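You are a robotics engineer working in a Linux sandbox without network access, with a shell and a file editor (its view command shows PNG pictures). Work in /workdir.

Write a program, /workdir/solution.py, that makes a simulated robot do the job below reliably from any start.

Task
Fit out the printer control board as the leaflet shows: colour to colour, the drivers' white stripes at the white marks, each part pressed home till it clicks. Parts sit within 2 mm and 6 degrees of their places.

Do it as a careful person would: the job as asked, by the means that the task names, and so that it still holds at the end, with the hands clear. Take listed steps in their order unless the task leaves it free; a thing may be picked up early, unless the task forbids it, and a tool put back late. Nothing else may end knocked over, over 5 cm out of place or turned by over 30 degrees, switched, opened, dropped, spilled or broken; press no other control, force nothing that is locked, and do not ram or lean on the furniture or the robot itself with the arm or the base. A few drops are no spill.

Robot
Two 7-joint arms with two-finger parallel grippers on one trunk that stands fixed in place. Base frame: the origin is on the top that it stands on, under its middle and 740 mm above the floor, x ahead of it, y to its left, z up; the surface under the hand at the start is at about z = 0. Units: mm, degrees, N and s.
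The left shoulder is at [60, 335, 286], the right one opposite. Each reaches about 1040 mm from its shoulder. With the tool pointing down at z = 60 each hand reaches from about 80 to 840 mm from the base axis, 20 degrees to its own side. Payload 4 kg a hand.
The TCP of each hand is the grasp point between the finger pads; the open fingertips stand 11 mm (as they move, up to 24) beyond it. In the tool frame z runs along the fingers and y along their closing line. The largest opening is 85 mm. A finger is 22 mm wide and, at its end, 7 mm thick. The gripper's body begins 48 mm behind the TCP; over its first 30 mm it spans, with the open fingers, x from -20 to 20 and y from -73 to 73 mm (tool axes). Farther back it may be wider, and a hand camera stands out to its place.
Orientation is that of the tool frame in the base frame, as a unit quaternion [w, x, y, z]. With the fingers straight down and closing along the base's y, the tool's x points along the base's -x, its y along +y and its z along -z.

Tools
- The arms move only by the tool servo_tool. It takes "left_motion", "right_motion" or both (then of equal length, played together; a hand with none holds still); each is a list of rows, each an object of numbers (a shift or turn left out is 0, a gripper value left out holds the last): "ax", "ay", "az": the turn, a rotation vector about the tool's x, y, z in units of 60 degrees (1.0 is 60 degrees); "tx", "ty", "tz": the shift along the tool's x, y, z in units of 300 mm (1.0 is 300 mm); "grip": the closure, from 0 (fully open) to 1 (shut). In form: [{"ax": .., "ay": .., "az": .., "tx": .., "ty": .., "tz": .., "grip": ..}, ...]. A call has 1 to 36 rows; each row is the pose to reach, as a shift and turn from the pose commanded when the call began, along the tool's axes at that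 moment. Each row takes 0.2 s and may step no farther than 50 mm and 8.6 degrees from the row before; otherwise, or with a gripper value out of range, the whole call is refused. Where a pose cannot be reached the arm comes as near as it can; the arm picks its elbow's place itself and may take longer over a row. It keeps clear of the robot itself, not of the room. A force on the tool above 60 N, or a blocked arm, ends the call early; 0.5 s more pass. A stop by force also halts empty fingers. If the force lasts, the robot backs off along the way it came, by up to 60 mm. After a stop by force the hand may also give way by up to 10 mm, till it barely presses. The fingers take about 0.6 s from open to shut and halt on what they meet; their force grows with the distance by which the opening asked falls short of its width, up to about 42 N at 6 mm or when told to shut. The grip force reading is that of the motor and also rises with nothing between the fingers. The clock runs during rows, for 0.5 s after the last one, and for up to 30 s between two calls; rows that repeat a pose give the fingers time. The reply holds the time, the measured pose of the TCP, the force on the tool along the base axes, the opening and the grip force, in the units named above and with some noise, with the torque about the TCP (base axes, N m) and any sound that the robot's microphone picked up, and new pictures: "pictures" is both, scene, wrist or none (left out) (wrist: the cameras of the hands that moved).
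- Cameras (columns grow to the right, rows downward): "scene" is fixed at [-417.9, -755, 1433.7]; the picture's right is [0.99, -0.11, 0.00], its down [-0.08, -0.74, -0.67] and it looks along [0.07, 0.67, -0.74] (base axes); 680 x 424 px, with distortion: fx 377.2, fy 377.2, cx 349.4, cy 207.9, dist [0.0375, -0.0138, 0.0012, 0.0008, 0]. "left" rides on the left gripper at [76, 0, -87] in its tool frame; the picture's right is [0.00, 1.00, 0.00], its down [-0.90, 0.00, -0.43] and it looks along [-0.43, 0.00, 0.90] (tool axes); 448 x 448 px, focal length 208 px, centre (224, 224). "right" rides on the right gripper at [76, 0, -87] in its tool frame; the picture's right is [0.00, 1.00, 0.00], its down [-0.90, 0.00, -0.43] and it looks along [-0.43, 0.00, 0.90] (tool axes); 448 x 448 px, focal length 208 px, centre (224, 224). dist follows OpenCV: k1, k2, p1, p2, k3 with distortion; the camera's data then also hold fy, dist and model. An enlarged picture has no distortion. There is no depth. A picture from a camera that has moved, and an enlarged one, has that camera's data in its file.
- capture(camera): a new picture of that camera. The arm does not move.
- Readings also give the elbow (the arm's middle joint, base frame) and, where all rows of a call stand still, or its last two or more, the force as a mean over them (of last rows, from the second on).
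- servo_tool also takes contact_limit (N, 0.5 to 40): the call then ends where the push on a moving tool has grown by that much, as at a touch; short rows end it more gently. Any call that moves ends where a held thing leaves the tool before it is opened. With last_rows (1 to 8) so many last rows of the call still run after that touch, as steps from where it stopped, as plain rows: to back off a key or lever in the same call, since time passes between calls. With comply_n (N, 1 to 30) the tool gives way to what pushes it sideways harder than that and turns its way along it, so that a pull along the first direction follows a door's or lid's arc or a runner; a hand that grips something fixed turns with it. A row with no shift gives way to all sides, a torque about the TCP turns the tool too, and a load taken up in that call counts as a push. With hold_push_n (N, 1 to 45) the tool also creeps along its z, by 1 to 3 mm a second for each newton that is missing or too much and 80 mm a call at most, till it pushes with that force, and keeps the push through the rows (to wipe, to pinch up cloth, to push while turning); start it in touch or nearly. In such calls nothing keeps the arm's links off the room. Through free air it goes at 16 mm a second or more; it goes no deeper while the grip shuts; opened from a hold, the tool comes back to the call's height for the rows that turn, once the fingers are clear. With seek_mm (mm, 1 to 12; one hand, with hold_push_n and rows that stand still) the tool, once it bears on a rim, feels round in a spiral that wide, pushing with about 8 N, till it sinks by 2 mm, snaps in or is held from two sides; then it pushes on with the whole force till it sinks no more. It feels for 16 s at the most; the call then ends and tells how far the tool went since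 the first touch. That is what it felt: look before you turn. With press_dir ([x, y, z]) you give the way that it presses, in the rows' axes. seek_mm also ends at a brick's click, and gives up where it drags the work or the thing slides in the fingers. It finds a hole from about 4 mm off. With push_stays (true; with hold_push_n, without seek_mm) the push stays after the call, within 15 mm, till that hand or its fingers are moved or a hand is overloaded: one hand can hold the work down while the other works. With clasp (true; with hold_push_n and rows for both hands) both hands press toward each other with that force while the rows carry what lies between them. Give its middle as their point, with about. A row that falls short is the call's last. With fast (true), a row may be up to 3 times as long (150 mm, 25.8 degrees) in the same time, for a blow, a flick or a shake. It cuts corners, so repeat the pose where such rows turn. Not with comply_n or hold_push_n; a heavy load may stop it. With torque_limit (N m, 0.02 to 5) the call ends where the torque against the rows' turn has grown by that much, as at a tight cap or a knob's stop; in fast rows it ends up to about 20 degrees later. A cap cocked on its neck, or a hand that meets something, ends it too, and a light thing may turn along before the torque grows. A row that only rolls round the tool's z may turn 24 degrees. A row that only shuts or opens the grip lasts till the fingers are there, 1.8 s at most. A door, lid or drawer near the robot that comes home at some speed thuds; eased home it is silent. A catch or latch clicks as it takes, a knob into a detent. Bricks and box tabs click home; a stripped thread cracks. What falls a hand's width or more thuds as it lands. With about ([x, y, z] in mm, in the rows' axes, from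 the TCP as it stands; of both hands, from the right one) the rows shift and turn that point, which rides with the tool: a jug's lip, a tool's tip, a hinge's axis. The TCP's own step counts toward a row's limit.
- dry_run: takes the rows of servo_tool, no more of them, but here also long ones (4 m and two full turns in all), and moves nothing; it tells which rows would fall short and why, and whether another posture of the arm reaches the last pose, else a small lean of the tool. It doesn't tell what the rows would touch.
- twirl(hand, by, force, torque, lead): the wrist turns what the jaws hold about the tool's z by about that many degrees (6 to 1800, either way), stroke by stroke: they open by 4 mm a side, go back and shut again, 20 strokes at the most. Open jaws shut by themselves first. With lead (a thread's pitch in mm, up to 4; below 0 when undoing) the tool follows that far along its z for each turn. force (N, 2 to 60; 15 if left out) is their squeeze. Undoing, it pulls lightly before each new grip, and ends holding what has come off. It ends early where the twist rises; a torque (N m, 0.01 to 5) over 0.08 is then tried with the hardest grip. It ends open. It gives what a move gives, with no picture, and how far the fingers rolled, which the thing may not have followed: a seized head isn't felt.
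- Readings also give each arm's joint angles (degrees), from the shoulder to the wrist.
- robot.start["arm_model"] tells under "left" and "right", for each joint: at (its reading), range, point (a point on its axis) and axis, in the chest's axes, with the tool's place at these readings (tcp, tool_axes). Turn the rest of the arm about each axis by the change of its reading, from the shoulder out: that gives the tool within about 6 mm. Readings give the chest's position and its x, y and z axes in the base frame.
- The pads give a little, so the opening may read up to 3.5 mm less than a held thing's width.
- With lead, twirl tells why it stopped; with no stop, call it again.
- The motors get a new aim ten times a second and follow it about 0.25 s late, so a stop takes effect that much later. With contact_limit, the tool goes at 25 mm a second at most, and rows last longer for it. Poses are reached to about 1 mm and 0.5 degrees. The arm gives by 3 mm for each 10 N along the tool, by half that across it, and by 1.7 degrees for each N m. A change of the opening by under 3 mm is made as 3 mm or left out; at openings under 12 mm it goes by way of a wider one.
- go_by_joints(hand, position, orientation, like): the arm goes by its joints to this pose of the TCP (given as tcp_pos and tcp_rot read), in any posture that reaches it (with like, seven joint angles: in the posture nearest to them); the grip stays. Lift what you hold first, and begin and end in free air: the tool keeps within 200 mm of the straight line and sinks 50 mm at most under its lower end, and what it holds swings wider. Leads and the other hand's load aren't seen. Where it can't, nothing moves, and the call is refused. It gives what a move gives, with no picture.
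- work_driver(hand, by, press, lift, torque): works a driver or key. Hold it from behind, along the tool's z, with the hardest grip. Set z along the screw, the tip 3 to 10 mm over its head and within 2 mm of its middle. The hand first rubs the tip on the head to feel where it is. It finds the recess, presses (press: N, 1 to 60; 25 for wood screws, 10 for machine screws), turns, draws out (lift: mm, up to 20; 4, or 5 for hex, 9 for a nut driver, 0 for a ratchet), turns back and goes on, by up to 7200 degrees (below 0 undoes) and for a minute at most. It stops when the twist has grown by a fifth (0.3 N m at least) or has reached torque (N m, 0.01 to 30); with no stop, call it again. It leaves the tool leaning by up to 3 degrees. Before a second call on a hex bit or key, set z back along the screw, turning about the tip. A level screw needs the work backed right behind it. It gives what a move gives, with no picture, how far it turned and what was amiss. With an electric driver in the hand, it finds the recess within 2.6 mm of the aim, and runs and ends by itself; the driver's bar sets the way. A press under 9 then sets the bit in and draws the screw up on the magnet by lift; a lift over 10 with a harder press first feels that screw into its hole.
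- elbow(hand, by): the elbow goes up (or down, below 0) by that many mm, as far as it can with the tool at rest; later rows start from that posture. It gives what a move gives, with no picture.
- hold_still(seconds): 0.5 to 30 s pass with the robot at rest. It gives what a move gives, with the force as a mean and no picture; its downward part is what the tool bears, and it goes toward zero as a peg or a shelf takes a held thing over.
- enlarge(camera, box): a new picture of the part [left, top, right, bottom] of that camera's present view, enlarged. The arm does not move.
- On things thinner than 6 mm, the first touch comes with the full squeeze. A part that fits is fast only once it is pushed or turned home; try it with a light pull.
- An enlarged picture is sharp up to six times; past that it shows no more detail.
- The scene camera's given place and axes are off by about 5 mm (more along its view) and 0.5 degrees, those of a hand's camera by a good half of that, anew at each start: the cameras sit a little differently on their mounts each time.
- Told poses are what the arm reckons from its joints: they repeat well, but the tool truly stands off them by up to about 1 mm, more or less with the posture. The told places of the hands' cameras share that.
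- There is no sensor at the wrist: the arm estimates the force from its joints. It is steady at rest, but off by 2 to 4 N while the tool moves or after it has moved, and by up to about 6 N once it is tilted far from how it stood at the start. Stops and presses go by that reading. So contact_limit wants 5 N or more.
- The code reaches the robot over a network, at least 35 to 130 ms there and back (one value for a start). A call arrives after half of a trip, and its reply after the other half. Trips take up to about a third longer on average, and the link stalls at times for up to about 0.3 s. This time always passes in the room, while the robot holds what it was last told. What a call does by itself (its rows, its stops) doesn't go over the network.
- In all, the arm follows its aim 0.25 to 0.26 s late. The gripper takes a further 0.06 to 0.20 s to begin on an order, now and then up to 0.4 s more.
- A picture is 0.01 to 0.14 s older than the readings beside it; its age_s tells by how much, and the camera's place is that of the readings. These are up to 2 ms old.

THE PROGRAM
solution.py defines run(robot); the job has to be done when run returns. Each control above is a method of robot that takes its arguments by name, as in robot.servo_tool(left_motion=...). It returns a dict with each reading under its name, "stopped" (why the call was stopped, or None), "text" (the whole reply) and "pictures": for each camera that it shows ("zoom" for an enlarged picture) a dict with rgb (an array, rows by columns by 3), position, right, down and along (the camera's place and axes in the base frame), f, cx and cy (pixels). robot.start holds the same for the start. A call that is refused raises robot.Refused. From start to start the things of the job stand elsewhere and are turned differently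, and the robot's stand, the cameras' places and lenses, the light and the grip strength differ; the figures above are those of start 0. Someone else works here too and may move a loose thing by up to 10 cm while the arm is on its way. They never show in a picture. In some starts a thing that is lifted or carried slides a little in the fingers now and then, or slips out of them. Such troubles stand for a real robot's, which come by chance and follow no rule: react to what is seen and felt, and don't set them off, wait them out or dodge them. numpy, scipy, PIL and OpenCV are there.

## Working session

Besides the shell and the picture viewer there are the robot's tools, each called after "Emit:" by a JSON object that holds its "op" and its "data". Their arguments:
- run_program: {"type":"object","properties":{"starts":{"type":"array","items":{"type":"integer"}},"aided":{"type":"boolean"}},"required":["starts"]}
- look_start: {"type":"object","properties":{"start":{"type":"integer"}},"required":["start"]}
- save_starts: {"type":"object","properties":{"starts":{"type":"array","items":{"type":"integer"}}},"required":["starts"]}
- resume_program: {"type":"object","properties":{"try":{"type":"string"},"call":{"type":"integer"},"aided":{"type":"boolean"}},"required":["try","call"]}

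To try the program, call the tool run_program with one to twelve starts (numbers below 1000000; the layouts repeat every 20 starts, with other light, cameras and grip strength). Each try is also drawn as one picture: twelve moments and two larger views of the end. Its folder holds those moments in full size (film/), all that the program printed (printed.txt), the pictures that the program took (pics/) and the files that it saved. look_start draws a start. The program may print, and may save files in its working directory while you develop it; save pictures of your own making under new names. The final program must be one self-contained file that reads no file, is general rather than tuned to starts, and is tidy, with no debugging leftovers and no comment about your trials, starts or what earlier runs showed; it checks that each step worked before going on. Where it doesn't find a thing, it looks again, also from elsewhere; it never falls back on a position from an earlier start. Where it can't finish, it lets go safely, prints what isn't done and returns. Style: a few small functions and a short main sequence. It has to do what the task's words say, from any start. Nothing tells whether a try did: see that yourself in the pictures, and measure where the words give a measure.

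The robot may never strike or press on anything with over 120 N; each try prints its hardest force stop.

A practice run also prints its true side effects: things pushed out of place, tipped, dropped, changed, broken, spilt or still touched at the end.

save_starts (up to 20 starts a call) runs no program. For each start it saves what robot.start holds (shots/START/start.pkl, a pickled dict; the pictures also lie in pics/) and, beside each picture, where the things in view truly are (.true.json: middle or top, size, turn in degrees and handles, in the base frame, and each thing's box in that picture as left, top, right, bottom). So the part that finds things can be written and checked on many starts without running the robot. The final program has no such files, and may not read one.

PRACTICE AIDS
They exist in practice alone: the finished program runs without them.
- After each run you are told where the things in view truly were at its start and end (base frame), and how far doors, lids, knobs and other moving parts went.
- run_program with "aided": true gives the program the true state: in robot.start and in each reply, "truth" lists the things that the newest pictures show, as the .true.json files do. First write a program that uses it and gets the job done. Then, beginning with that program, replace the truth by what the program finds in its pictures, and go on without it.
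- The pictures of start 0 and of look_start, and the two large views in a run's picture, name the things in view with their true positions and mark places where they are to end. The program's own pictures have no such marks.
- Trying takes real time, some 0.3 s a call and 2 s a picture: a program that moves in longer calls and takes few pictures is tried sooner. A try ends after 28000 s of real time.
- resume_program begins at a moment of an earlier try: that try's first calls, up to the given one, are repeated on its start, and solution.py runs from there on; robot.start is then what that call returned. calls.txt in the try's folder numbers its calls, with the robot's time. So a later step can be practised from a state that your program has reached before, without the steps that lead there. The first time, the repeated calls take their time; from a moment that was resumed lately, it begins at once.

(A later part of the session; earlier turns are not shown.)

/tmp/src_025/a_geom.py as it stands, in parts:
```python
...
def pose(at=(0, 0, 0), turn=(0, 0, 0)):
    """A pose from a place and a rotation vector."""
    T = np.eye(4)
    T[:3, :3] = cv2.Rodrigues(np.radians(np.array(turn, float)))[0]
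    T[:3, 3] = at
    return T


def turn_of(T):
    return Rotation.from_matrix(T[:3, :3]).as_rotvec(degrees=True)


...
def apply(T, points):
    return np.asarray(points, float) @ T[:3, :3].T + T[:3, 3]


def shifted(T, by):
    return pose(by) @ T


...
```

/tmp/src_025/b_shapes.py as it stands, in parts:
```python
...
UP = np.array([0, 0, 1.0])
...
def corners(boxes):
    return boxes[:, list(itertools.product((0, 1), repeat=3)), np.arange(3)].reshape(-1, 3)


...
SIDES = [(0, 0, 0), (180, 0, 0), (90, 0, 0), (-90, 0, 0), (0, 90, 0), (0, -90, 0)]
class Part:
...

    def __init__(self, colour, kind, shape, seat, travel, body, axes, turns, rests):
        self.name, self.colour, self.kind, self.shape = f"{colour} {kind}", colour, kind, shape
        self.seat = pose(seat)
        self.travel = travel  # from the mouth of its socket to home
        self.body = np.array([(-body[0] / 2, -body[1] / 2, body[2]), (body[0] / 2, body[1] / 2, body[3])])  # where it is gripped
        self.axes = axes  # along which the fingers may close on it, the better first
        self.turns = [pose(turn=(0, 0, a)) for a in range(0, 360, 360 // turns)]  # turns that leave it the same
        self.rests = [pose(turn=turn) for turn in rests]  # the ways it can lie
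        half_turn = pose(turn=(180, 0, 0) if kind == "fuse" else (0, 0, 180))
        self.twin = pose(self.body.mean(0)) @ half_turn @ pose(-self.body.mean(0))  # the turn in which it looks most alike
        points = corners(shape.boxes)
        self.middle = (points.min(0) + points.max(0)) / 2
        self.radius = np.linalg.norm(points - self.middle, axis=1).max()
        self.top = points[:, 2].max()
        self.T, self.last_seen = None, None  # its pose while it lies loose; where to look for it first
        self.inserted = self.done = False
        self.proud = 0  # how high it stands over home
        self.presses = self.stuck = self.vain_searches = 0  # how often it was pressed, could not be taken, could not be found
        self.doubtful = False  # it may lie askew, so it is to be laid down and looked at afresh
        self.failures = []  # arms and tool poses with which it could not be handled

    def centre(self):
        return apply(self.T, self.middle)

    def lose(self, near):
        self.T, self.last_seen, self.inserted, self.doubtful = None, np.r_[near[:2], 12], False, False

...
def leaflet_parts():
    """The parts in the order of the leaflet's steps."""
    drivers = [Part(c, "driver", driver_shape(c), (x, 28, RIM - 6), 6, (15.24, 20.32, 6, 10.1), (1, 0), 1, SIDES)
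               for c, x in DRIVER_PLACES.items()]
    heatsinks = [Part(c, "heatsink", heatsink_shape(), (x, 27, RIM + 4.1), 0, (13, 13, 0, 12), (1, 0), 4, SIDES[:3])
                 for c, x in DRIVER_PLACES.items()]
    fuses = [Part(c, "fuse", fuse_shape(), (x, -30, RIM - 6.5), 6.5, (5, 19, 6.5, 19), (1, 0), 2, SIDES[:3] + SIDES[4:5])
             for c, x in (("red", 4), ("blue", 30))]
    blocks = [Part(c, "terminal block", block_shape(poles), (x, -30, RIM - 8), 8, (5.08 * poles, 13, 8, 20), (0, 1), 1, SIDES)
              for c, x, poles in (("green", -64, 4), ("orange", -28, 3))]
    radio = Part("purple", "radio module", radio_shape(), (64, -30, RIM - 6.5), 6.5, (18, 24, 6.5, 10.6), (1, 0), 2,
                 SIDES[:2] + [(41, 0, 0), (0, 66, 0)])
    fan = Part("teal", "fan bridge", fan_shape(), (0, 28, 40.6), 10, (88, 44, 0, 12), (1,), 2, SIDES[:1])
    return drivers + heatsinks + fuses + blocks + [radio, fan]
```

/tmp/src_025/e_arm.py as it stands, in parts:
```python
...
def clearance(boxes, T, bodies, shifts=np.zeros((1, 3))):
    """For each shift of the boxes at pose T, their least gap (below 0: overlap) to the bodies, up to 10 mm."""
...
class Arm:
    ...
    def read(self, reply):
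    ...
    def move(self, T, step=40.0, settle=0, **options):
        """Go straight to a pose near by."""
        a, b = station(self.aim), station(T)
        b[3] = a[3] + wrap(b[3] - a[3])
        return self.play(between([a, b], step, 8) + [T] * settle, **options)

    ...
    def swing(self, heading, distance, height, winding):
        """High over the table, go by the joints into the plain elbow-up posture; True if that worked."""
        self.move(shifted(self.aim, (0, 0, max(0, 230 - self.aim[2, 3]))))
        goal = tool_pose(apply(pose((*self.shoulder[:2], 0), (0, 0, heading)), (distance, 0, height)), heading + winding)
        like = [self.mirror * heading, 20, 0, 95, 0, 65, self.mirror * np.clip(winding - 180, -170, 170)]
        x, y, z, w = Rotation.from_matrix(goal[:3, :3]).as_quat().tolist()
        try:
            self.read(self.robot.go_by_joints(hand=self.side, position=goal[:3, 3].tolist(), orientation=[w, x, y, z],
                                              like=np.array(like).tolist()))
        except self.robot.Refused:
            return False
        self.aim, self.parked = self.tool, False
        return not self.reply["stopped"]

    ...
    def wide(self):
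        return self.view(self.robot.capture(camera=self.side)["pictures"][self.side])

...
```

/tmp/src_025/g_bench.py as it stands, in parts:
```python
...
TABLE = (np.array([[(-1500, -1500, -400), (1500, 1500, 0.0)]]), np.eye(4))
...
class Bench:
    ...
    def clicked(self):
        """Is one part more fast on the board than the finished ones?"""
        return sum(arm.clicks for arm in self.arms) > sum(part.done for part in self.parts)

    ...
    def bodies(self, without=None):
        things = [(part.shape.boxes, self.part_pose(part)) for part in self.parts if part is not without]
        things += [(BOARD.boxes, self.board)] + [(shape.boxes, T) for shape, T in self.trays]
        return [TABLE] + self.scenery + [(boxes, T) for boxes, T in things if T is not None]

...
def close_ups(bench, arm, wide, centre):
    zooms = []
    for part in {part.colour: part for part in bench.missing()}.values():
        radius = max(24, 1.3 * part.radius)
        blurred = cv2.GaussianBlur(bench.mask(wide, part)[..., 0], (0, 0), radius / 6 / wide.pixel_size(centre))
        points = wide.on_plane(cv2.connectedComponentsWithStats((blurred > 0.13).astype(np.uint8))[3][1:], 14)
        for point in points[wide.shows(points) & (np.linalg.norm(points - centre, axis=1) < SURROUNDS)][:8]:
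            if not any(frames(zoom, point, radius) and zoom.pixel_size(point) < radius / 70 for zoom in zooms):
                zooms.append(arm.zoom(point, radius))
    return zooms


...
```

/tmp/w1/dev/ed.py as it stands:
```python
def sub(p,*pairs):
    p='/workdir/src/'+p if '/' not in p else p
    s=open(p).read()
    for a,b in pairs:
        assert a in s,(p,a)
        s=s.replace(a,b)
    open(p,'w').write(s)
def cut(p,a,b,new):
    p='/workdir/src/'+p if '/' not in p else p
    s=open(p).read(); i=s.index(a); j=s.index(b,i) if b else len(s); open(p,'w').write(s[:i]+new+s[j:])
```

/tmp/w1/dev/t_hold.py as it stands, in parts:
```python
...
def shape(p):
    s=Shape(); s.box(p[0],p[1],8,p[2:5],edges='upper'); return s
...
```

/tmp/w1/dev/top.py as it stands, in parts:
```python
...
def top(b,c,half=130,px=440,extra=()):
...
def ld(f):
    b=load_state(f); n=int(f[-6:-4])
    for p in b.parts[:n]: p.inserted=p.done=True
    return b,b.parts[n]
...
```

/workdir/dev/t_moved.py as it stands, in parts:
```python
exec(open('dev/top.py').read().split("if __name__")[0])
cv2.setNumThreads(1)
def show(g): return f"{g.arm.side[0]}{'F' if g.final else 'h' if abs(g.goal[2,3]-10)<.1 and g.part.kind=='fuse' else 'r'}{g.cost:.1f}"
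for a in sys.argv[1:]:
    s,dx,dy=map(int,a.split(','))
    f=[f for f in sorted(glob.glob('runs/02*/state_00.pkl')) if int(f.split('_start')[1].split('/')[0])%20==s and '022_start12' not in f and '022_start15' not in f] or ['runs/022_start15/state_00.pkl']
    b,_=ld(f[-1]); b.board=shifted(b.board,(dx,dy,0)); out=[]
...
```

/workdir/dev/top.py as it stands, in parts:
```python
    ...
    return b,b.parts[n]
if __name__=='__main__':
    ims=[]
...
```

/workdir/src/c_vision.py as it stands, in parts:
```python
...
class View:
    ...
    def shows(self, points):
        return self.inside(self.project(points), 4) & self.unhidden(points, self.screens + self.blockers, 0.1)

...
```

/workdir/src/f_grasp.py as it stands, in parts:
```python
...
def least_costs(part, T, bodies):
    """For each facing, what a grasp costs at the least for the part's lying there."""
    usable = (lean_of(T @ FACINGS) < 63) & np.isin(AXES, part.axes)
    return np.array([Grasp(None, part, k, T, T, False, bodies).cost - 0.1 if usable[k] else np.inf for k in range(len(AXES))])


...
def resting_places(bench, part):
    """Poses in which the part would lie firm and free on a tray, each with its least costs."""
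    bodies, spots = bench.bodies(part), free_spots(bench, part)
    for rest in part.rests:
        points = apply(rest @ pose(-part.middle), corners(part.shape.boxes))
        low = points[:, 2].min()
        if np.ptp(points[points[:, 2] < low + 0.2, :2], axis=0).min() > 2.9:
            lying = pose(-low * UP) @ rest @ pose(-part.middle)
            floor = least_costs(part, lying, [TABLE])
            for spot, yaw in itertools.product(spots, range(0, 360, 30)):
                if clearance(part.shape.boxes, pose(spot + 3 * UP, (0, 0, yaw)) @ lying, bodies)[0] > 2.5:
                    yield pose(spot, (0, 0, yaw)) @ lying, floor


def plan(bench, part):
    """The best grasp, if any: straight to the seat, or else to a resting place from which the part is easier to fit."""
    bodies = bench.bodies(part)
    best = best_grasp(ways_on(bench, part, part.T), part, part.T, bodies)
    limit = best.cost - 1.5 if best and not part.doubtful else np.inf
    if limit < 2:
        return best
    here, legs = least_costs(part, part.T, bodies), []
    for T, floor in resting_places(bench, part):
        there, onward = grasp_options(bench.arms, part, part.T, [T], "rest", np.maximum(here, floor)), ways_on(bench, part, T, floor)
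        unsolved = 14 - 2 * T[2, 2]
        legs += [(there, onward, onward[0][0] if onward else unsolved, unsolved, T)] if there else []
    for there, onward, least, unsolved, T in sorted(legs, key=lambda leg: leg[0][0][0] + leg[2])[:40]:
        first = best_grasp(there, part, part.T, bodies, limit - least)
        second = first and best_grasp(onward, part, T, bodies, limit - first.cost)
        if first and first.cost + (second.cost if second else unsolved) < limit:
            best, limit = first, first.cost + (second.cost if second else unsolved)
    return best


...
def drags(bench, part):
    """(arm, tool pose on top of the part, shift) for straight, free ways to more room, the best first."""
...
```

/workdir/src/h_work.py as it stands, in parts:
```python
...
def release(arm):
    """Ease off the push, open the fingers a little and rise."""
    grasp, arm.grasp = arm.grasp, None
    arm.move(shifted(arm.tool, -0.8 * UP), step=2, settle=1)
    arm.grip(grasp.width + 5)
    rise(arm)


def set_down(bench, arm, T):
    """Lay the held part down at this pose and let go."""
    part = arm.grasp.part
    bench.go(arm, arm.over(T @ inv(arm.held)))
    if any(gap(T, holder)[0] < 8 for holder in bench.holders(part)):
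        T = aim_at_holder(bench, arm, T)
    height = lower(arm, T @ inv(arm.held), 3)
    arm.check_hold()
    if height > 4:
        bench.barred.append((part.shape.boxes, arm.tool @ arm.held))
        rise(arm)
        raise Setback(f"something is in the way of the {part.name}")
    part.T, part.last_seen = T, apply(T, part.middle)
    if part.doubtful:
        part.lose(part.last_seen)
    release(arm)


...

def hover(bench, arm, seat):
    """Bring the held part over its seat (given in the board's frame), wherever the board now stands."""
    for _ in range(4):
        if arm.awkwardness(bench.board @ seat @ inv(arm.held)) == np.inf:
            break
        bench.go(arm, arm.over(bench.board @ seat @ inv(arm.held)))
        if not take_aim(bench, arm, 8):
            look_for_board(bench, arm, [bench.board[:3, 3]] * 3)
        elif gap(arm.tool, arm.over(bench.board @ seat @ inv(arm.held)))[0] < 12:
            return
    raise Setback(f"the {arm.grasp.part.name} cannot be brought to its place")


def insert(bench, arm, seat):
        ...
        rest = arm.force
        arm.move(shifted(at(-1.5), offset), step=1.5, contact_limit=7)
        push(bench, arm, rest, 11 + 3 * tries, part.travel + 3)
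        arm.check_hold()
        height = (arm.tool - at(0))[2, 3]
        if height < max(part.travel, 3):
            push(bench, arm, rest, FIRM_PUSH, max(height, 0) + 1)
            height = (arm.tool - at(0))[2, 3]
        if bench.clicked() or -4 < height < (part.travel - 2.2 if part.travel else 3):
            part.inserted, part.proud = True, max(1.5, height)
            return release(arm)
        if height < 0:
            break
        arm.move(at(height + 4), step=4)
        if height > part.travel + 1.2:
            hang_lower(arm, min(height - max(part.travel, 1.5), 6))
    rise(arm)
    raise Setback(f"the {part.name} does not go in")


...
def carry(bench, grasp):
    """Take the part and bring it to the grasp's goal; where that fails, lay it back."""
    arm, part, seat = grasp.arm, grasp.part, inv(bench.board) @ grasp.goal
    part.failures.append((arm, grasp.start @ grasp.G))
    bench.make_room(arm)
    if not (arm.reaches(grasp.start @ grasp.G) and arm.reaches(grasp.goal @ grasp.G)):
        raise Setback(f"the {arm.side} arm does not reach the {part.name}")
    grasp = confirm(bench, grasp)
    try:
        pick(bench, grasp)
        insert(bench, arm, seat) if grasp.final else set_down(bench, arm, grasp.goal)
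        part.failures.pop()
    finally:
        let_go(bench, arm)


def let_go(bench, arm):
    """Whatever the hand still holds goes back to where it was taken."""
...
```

```bash
cd /workdir; python3 - <<'E'
exec(open('dev/ed.py').read())
sub('b_shapes.py',("SIDES[:2] + [(41, 0, 0), (0, 66, 0)])","SIDES[:2] + [(41, 0, 0), (0, 66, 0), (0, 78, 0)])"))
sub('f_grasp.py',("points[:, 2] < low + 0.2,","points[:, 2] < low + 2.5,"),
('"""Poses in which the part would lie firm and free on a tray, each with its least costs."""','"""Poses in which the part would lie free on a tray, firm or about to settle, each with its least costs."""'))
sub('h_work.py',("    if part.doubtful:\n        part.lose(part.last_seen)","    if part.doubtful or np.abs(T[2, :3]).max() < 0.99:\n        part.lose(part.last_seen)"))
sub('e_arm.py',("""        self.move(shifted(self.aim, (0, 0, max(0, 230 - self.aim[2, 3]))))
""","""        lift = max(0, 230 - self.aim[2, 3])
        self.move(shifted(self.aim, lift * UP) @ pose(turn=(0, 0, self.mirror * self.joints[6] * lift / 1000)))
"""))
sub('g_bench.py',("""        for point in points[wide.shows(points)""","""        seat = apply(bench.board @ part.seat, part.middle)
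        points = np.vstack([seat, points]) if np.linalg.norm(seat - centre) < 90 else points
        for point in points[wide.shows(points)"""))
sub('h_work.py',
("""        if bench.clicked() or -4 < height < (part.travel - 2.2 if part.travel else 3):
            part.inserted, part.proud = True, max(1.5, height)
            return release(arm)
        if height < 0:
            break
        arm.move(at(height + 4), step=4)
""","""        if height < -4 and not bench.clicked():
            break
        if bench.clicked() or height < (part.travel - 2.2 if part.travel else 3) or holds_fast(bench, arm, rest):
            part.inserted, part.proud = True, max(1.5, height)
            return release(arm)
"""),
("""def hover(bench, arm, seat):""","""def holds_fast(bench, arm, rest):
    \"\"\"Draw the held part back a little; if it clicks or pulls at the board, it is in its socket and goes down again.\"\"\"
    down = arm.tool
    arm.move(shifted(down, 4 * UP), step=4, settle=2)
    fast = bench.clicked() or (arm.force - rest)[2] < -6
    if fast:
        arm.move(down, step=2)
    return fast


def hover(bench, arm, seat):"""),
("""    finally:
        let_go(bench, arm)
""","""    finally:
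        let_go(bench, arm)
        if part.T is None and not part.inserted and np.linalg.norm((part.last_seen - (bench.board @ part.seat)[:3, 3])[:2]) < 30:
            part.inserted, part.proud = True, part.travel / 2  # it may have fallen into its place
"""))
E
cat > dev/t_chain.py <<'E'
exec(open('dev/top.py').read().split("if __name__")[0])
cv2.setNumThreads(1)
def show(g): return f"{g.arm.side[0]}{'F' if g.final else 'h' if abs(g.goal[2,3]-10)<.1 and g.part.kind=='fuse' else 'r'}{g.cost:.1f}"+('' if g.final else '(%.0f)'%np.degrees(np.arccos(np.clip(g.goal[2,2],-1,1))))
def lay(p,R,at):
    T=R@pose(-p.middle); return pose(np.array(at)-apply(T,corners(p.shape.boxes))[:,2].min()*UP)@T
rng=np.random.default_rng(int(sys.argv[1])); files=sorted(glob.glob('runs/02[56]*/state_00.pkl'))
for rep in range(int(sys.argv[2])):
  for n in map(int,sys.argv[3].split(',')):
    for k in range(len(leaflet_parts()[n].rests)):
        f=rng.choice(files).replace('state_00','state_%02d'%n); b,p=ld(f); rest=p.rests[k]
        if abs(abs(rest[2,0])-np.sin(np.radians(78)))<1e-3 or (p.kind=='fuse' and k==0): continue
        p.T=None; bodies=b.bodies()
        while True:
            at=b.board[:3,3]+(rng.uniform(-80,90),rng.uniform(-300,300),0); R=pose(turn=(0,0,rng.uniform(0,360)))@rest
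            ok=[z for z in (0,8) if clearance(p.shape.boxes,lay(p,R,(*at[:2],z+.3)),bodies)[0]>0 and clearance(np.zeros((1,2,3)),pose((*at[:2],z-1)),bodies)[0]<0]
            if ok: break
        p.T=lay(p,R,(*at[:2],ok[0])); o=[]; c=p.centre().round()
        for _ in range(6):
            g=plan(b,p)
            if not g:
                d=next(drags(b,p),None); o.append('drag' if d else 'STUCK')
                if not d: break
                p.T=shifted(p.T,d[2]); continue
            o.append(show(g))
            if g.final: break
            p.T=g.goal
            if p.kind.startswith('radio') and abs(abs(p.T[2,0])-np.sin(np.radians(78)))<1e-3: p.T=lay(p,pose(turn=turn_of(p.T))@pose(turn=(0,-12,0)),(*p.centre()[:2],8))
        else: o.append('LOOP')
        print(f[5:16],p.name,turn_of(rest).round()+0,c,'>'.join(o),flush=True)
E
(timeout 570 python3 dev/t_chain.py 1 4 12 > /tmp/c1.txt 2>&1 &); timeout 570 python3 dev/t_chain.py 2 1 1,5,9,10,11 > /tmp/c2.txt 2>&1; cat /tmp/c1.txt /tmp/c2.txt
```

```text
025_start36 purple radio module [0. 0. 0.] [ 248. -124.    7.] lF0.5
026_start37 purple radio module [180.   0.   0.] [315. 284.  15.] rr0.6(180)>lr4.4(78)>rF1.8
026_start42 purple radio module [41.  0.  0.] [ 321. -435.   14.] rF2.3
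026_start38 purple radio module [ 0. 66.  0.] [ 326. -428.   15.] rF2.1
026_start41 purple radio module [0. 0. 0.] [369.  54.  15.] lF0.0
026_start40 purple radio module [180.   0.   0.] [318. 111.  15.] rr5.1(78)>lF1.7
025_start32 purple radio module [41.  0.  0.] [310. 267.  14.] rF1.5
025_start36 purple radio module [ 0. 66.  0.] [ 316. -427.   15.] rF2.6
026_start49 purple radio module [0. 0. 0.] [ 385. -214.   15.] rF0.6
025_start31 purple radio module [180.   0.   0.] [ 307. -157.   15.] rr4.4(78)>lF1.7
026_start37 purple radio module [41.  0.  0.] [319. 219.  14.] lF1.5
025_start23 purple radio module [ 0. 66.  0.] [228. -52.  15.] lF1.8
025_start27 purple radio module [0. 0. 0.] [ 327. -362.    7.] lF2.8
026_start38 purple radio module [180.   0.   0.] [ 216. -394.   15.] rr2.9(180)>lr0.3(180)>lr4.7(78)>lF1.7
025_start34 purple radio module [41.  0.  0.] [375.  22.  14.] lF1.5
026_start42 purple radio module [ 0. 66.  0.] [345.  78.  15.] lF1.7
026_start46 green driver [0. 0. 0.] [ 310. -180.   13.] lF1.0
025_start31 green driver [180.   0.   0.] [354. 146.   5.] lr2.6(180)>lr1.5(180)>lr1.5(180)>lr1.5(180)>lr1.5(180)>lr1.5(180)>LOOP
025_start23 green driver [90.  0.  0.] [ 316. -320.   18.] rr3.9(0)>lF0.7
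025_start28 green driver [-90.   0.   0.] [312. 243.  18.] lr4.1(0)>lF0.7
025_start36 green driver [ 0. 90.  0.] [278. -39.  16.] lr0.8(90)>rr3.5(0)>lF0.7
025_start35 green driver [  0. -90.   0.] [274. -37.  16.] rr0.5(90)>rF4.4
025_start36 green heatsink [0. 0. 0.] [207. -75.  14.] lF0.3
025_start35 green heatsink [180.   0.   0.] [ 354. -105.   14.] lr0.4(180)>lr4.3(90)>rF4.2
025_start23 green heatsink [90.  0.  0.] [194.  79.  14.] rF4.8
025_start31 blue fuse [180.   0.   0.] [ 279. -260.   18.] rr3.2(90)>rF3.0
025_start34 blue fuse [90.  0.  0.] [ 314. -272.   18.] lr0.7(90)>lF3.0
025_start36 blue fuse [ 0. 90.  0.] [ 214. -449.   10.] rr3.5(90)>rF4.7
026_start55 green terminal block [0. 0. 0.] [ 328. -538.   18.] rF1.7
025_start25 green terminal block [180.   0.   0.] [324. 276.  18.] rr3.1(90)>lF2.5
025_start36 green terminal block [90.  0.  0.] [ 308. -522.   14.] rr2.9(0)>lF0.0
025_start25 green terminal block [-90.   0.   0.] [279. 319.  14.] rF3.9
026_start40 green terminal block [ 0. 90.  0.] [305.  55.  10.] rF3.7
026_start37 green terminal block [  0. -90.   0.] [ 261. -204.   18.] lF4.6
026_start38 orange terminal block [0. 0. 0.] [ 352. -114.   18.] lF0.1
025_start36 orange terminal block [180.   0.   0.] [283. -83.  18.] rr3.9(90)>rF3.3
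025_start31 orange terminal block [90.  0.  0.] [355. 303.  14.] lr3.3(0)>rF0.1
025_start36 orange terminal block [-90.   0.   0.] [322. -40.  14.] lr2.7(0)>lF0.1
026_start41 orange terminal block [ 0. 90.  0.] [386. -46.   8.] lr3.2(0)>lF0.1
025_start35 orange terminal block [  0. -90.   0.] [ 242. -420.   16.] rF5.1
```

```bash
cd /workdir; python3 - <<'E'
exec(open('dev/ed.py').read())
sub('b_shapes.py',("SIDES[:2] + [(41, 0, 0), (0, 66, 0), (0, 78, 0)])","SIDES[:2] + [(41, 0, 0), (0, 66, 0)], [(0, 78, 0)])"),
("body, axes, turns, rests):","body, axes, turns, rests, tipping=()):"),
("""  # the ways it can lie
""","""  # the ways it can lie
        self.layings = self.rests[kind == "fuse":] + [pose(turn=turn) for turn in tipping]  # the ways it can be laid down
"""),
("(1, 0), 1, SIDES)\n               for c, x in DRIVER","(1, 0), 1, SIDES,\n                    [(0, 102, 0), (0, -102, 0)]) for c, x in DRIVER"))
cut('f_grasp.py','    for rest in part.rests:','def plan(','''    for rest in part.layings:
        lying = rest @ pose(-part.middle)
        lying = shifted(lying, -apply(lying, corners(part.shape.boxes))[:, 2].min() * UP)
        floor = least_costs(part, lying, [TABLE])
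        for spot, yaw in itertools.product(spots, range(0, 360, 30)):
            if clearance(part.shape.boxes, pose(spot + 3 * UP, (0, 0, yaw)) @ lying, bodies)[0] > 2.5:
                yield pose(spot, (0, 0, yaw)) @ lying, floor


''')
s=open('dev/t_chain.py').read()
s=s.replace("        else: o.append('LOOP')","            if p.kind=='driver' and abs(p.T[2,2]+.208)<.01: p.T=lay(p,pose(turn=turn_of(p.T))@pose(turn=(0,12*np.sign(p.T[2,0]),0)),(*p.centre()[:2],8)); assert abs(p.T[2,2])<.01\n        else: o.append('LOOP')")
s=s.replace("    for k in range(len(leaflet_parts()[n].rests)):","    for k in (range(len(leaflet_parts()[n].rests)) if len(sys.argv)<5 else map(int,sys.argv[4].split(','))):")
open('dev/t_chain.py','w').write(s)
E
(timeout 570 python3 dev/t_chain.py 3 3 0,3 1,4 > /tmp/c1.txt 2>&1 &); timeout 570 python3 dev/t_chain.py 4 3 1,2 1 > /tmp/c2.txt 2>&1; sleep 100; cat /tmp/c1.txt /tmp/c2.txt
```

```text
Still running in the background as job /tmp/bash_jobs.1000/f62653e45238 (pid 12460).
```

```bash
cd /workdir; sleep 30; cat /tmp/c1.txt; echo; cat /tmp/c2.txt; ps aux | grep t_chain | head -3; grep -n "layings\|holds_fast\|fallen into" src/*.py | cut -c1-150
```

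```text
026_start46 red driver [180.   0.   0.] [ 265. -269.   13.] drag>lr1.5(180)>drag>drag>drag>drag>LOOP
025_start25 red driver [ 0. 90.  0.] [216. 158.   8.] rr1.5(90)>lF5.0

026_start42 green driver [180.   0.   0.] [330. 113.  13.] lr1.5(180)>lr1.5(180)>lr1.5(180)>lr1.5(180)>lr1.5(180)>lr1.5(180)>LOOP
026_start53 blue driver [180.   0.   0.] [399. 171.  13.] lr2.1(180)>drag>drag>drag>drag>drag>LOOP
agent    12869  0.0  0.0   4320  2656 ?        S    23:37   0:00 grep t_chain
src/b_shapes.py:182:        self.layings = self.rests[kind == "fuse":] + [pose(turn=turn) for turn in tipping]  # the ways it can be laid down
src/f_grasp.py:126:    for rest in part.layings:
src/h_work.py:177:def holds_fast(bench, arm, rest):
src/h_work.py:228:        if bench.clicked() or height < (part.travel - 2.2 if part.travel else 3) or holds_fast(bench, arm, rest):
src/h_work.py:287:            part.inserted, part.proud = True, part.travel / 2  # it may have fallen into its place
```

```bash
cd /workdir; cat /tmp/bash_jobs.1000/f62653e45238/stdout | tail -50; cat /tmp/bash_jobs.1000/f62653e45238/stderr | tail; wc -l src/*.py; cat src/f_grasp.py
```

```text
026_start46 red driver [180.   0.   0.] [ 265. -269.   13.] drag>lr1.5(180)>drag>drag>drag>drag>LOOP
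025_start25 red driver [ 0. 90.  0.] [216. 158.   8.] rr1.5(90)>lF5.0
026_start42 green driver [180.   0.   0.] [330. 113.  13.] lr1.5(180)>lr1.5(180)>lr1.5(180)>lr1.5(180)>lr1.5(180)>lr1.5(180)>LOOP
026_start53 blue driver [180.   0.   0.] [399. 171.  13.] lr2.1(180)>drag>drag>drag>drag>drag>LOOP
   53 src/a_geom.py
  224 src/b_shapes.py
  218 src/c_vision.py
  184 src/d_find.py
  280 src/e_arm.py
  188 src/f_grasp.py
  300 src/g_bench.py
  373 src/h_work.py
 1820 total


# ---------------------------------------------------------------- choosing a grasp

# the ways in which a hand can face a part: the part's axis along which it closes, and the tool's turn in the part's frame
AXES, FACINGS = map(np.array, zip(*[(axis, pose(turn=np.eye(3)[axis] * angle) @ tool_pose((0, 0, 0), flip + 90 * (axis == 0)))
                                    for axis, angle, flip in itertools.product((0, 1), range(0, 360, 5), (0, 180))]))


class Grasp:
    """How an arm holds a part (G: the tool in the part's frame) from a start pose to a goal: its seat, or a place to rest."""

    def __init__(self, arm, part, facing, start, goal, final, bodies):
        """Choose where the pads lie on the part, so that they hold much of it and touch nothing else."""
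        self.arm, self.part, self.facing, self.start, self.goal, self.final = arm, part, facing, start, goal, final
        self.axis, R = AXES[facing], FACINGS[facing]
        self.width = np.ptp(part.body[:, self.axis])
        self.spare = max(0, part.travel - 3.5) * final  # the fingers may have to let go so much too early
        spots, worth = pad_spots(part, facing)

        def gaps(T, margin):
            return clearance(hand_sweep(self.width, self.width + 2 * margin), T @ R, bodies, spots @ T[:3, :3].T)

        options, near_goal = [], gaps(shifted(goal, self.spare * UP), 2.5)
        worth = worth + 0.15 * ((gaps(goal, 2.5) if self.spare else near_goal) > 0.4)
        for margin, price in ((5, 0), (2, 0.15)):
            at_start = gaps(start, margin)
            total = worth - price + 0.04 * (np.minimum(at_start, 2.5) + np.minimum(near_goal, 2.5))
            total[np.minimum(at_start, near_goal) < 0.2] = -np.inf
            options.append((total.max(), np.argmax(total), margin, at_start[np.argmax(total)]))
        total, k, margin, room = max(options)
        self.G, self.opening, self.touch = shifted(R, spots[k]), self.width + 2 * margin, room < 1
        self.cost = 3 * (1.35 - total)


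@functools.lru_cache(maxsize=300)
def pad_spots(part, facing):
    """Places of the TCP in the part's frame, and from 0 to 1 how well the pads hold the part from each."""
    axis, R, middle = AXES[facing], FACINGS[facing][:3, :3], part.body.mean(0)
    size = np.ptp(part.body, axis=0)
    face = np.insert(np.mgrid[-11:12:2, -11:12:2].reshape(2, -1).T / 24, axis, 0, axis=1) * size
    x, _, z = (face @ R).T
    pad_end, area = tip_length(size[axis]) - 1.5, size.prod() / size[axis]
    u, v = np.mgrid[-14:14.1:1, pad_end - z.min() - 15:pad_end - z.min():0.4].reshape(2, -1)
    held = area * (np.clip(11 - np.abs(x + u[:, None]), 0, 1) * np.clip(pad_end + 0.3 - z - v[:, None], 0, 1)).mean(1)
    enough = held > min(8, area / 3)
    return (middle - np.c_[u, 0 * u, v] @ R.T)[enough], (np.sqrt(np.minimum(held / min(area, 120), 1)) - 0.012 * np.abs(u))[enough]


def hand_sweep(width, opening):
    """The room that the hand takes between two openings, with a margin round all but the fingers."""
    a, b = hand_boxes(width), hand_boxes(opening)
    boxes = np.stack([np.minimum(a[:, 0], b[:, 0]), np.maximum(a[:, 1], b[:, 1])], 1)
    boxes[4:] += [[-3], [3]]
    return boxes


def camera_slant(T):
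    """How far from straight down the hand's camera looks at the fingertips."""
    return np.degrees(np.arccos(np.clip(-T[..., 2, :3] @ unit((0, 0, 22) - MOUNT[:3, 3]), -1, 1)))


def grasp_options(arms, part, start, goals, purpose, floor=0):
    """(least cost, effort, arm, facing, goal, final) for all ways that suit the arms, the most promising first."""
    options, tools = [], shifted(FACINGS, part.body.mean(0)) @ pose((0, 0, -20))
    for arm in arms:
        effort = arm.awkwardness(start @ tools) + 0.2 * arm.parked + np.where(np.isin(AXES, part.axes), 0.4 * (AXES != part.axes[0]), np.inf)
        effort += part.failures_like(arm, start @ tools) + 5 * (purpose == "holder")
        for goal in goals:
            both = effort + arm.awkwardness(goal @ tools) + (purpose != "rest") * (np.maximum(0, camera_slant(goal @ tools) - 36) / 25) ** 2
            options += [((both + floor)[k], both[k], arm, k, goal, purpose == "seat") for k in np.flatnonzero(both + floor < np.inf)]
    return sorted(options, key=lambda option: option[0])


def ways_on(bench, part, start, floor=0):
    """The options from this pose to the seat and, dearer, into a holder that sets the part upright."""
    holders = [T for T in bench.holders(part) if start[2, 2] < 0.9
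               and clearance(part.shape.boxes, shifted(T, (part.travel + 2) * UP), bench.bodies(part))[0] > 1]
    options = grasp_options(bench.arms, part, start, bench.seats(part), "seat", floor)
    return sorted(options + grasp_options(bench.arms, part, start, holders, "holder", floor), key=lambda option: option[0])


def best_grasp(options, part, start, bodies, limit=np.inf):
    """The cheapest grasp that costs less than the limit, or None."""
    best = None
    for least, effort, arm, facing, goal, final in options:
        if least >= limit:
            break
        grasp = Grasp(arm, part, facing, start, goal, final, bodies)
        grasp.cost += effort
        if grasp.cost < limit:
            best, limit = grasp, grasp.cost
    return best


def least_costs(part, T, bodies):
    """For each facing, what a grasp costs at the least for the part's lying there."""
    usable = (lean_of(T @ FACINGS) < 63) & np.isin(AXES, part.axes)
    return np.array([Grasp(None, part, k, T, T, False, bodies).cost - 0.1 if usable[k] else np.inf for k in range(len(AXES))])


def room_at(bodies, points, floor):
    """How far each point lies from all that stands higher than the floor."""
    gaps = []
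    for boxes, T in bodies:
        tall, local = boxes[apply(T, corners(boxes))[:, 2].reshape(-1, 8).max(1) > floor], apply(inv(T), points)[:, None]
        gaps.append(np.linalg.norm(local - np.clip(local, tall[:, 0], tall[:, 1]), axis=2))
    return np.hstack(gaps).min(1)


def free_spots(bench, part):
    """On each tray, two places that lie far from all else."""
    spots = []
    for _, T in bench.trays:
        grid = apply(T, [(x, y, 8) for x in range(-65, 66, 10) for y in range(-90, 91, 10)])
        room = room_at(bench.bodies(part) + bench.barred, grid, 9)
        for _ in range(2):
            spots.append(grid[np.argmax(np.minimum(room, 45) - 0.05 * np.linalg.norm(grid - T[:3, 3], axis=1))])
            room[np.linalg.norm(grid - spots[-1], axis=1) < 80] = 0
    return spots


def resting_places(bench, part):
    """Poses in which the part would lie free on a tray, firm or about to settle, each with its least costs."""
    bodies, spots = bench.bodies(part), free_spots(bench, part)
    for rest in part.layings:
        lying = rest @ pose(-part.middle)
        lying = shifted(lying, -apply(lying, corners(part.shape.boxes))[:, 2].min() * UP)
        floor = least_costs(part, lying, [TABLE])
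        for spot, yaw in itertools.product(spots, range(0, 360, 30)):
            if clearance(part.shape.boxes, pose(spot + 3 * UP, (0, 0, yaw)) @ lying, bodies)[0] > 2.5:
                yield pose(spot, (0, 0, yaw)) @ lying, floor


def plan(bench, part):
    """The best grasp, if any: straight to the seat, or else to a resting place from which the part is easier to fit."""
    bodies = bench.bodies(part)
    best = best_grasp(ways_on(bench, part, part.T), part, part.T, bodies)
    limit = best.cost - 1.5 if best and not part.doubtful else np.inf
    if limit < 2:
        return best
    here, legs = least_costs(part, part.T, bodies), []
    for T, floor in resting_places(bench, part):
        there, onward = grasp_options(bench.arms, part, part.T, [T], "rest", np.maximum(here, floor)), ways_on(bench, part, T, floor)
        unsolved = 14 - 2 * T[2, 2]
        legs += [(there, onward, onward[0][0] if onward else unsolved, unsolved, T)] if there else []
    for there, onward, least, unsolved, T in sorted(legs, key=lambda leg: leg[0][0][0] + leg[2])[:40]:
        first = best_grasp(there, part, part.T, bodies, limit - least)
        second = first and best_grasp(onward, part, T, bodies, limit - first.cost)
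        if first and first.cost + (second.cost if second else unsolved) < limit:
            best, limit = first, first.cost + (second.cost if second else unsolved)
    return best


def fingertip_poses(point):
    """Tool poses, upright or leaning, that set the lowest of the shut fingertips on this point."""
    for yaw, lean in itertools.product(range(0, 360, 30), (0, -15, 15, -30, 30)):
        yield tool_pose(point, yaw, (0, lean, 0)) @ pose((11 * np.sign(lean), 0, -tip_length(0)))


def presses(bench, part):
    """(arm, tool pose in the board's frame) for pressing on the part in its seat, the handiest first."""
    def effort(option):
        arm, T = option[0], bench.board @ option[1]
        cramped = clearance(hand_boxes(0), T, bench.bodies(part))[0] < 1.5
        return arm.awkwardness(T) + part.failures_like(arm, T) + arm.parked + lean_of(T) / 8 + gap(T, arm.tool)[1] / 200 + 9 * cramped

    return sorted(itertools.product(bench.arms, fingertip_poses(apply(part.seat, part.top * UP))), key=effort)


def drags(bench, part):
    """(arm, tool pose on top of the part, shift) for straight, free ways to more room, the best first."""
    bodies, heights = bench.bodies(part), apply(part.T, corners(part.shape.boxes))[:, 2]
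    middle, options = apply(part.T, part.body.mean(0)), []
    hands = [(arm.awkwardness(T), arm, T) for arm in bench.arms for T in fingertip_poses((*middle[:2], heights.max()))]
    for heading in range(0, 360, 15):
        ahead = apply(pose(turn=(0, 0, heading)), (1, 0, 0))
        steps = np.arange(4, 73, 4)[:, None] * ahead
        free = clearance(part.shape.boxes, shifted(part.T, UP), bodies, steps) > 0
        borne = clearance(np.zeros((1, 2, 3)), pose((*middle[:2], heights.min() - 2)), bodies, steps + 12 * ahead) < 0
        room = np.minimum(room_at(bodies, middle + steps, heights.min() + 1), 35) * np.cumprod(free & borne)
        k = np.argmax(room)
        price = min(least_costs(part, shifted(part.T, steps[k]), bodies).min(), 6) + k / 30 - room[k] / 8
        options += [(price + effort + offset / 6, arm, shifted(T, offset * ahead), steps[:k + 1])
                    for effort, arm, T in hands for offset in (0, 3, 6) if room[k] and effort < np.inf]
    for _, arm, T, steps in sorted(options, key=lambda option: option[0])[:2000]:
        if arm.strain(shifted(T, steps[-1])) < 1 and clearance(hand_boxes(0), T, bodies, np.vstack([0 * UP, steps])).min() > 1:
            yield arm, T, steps[-1]
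```

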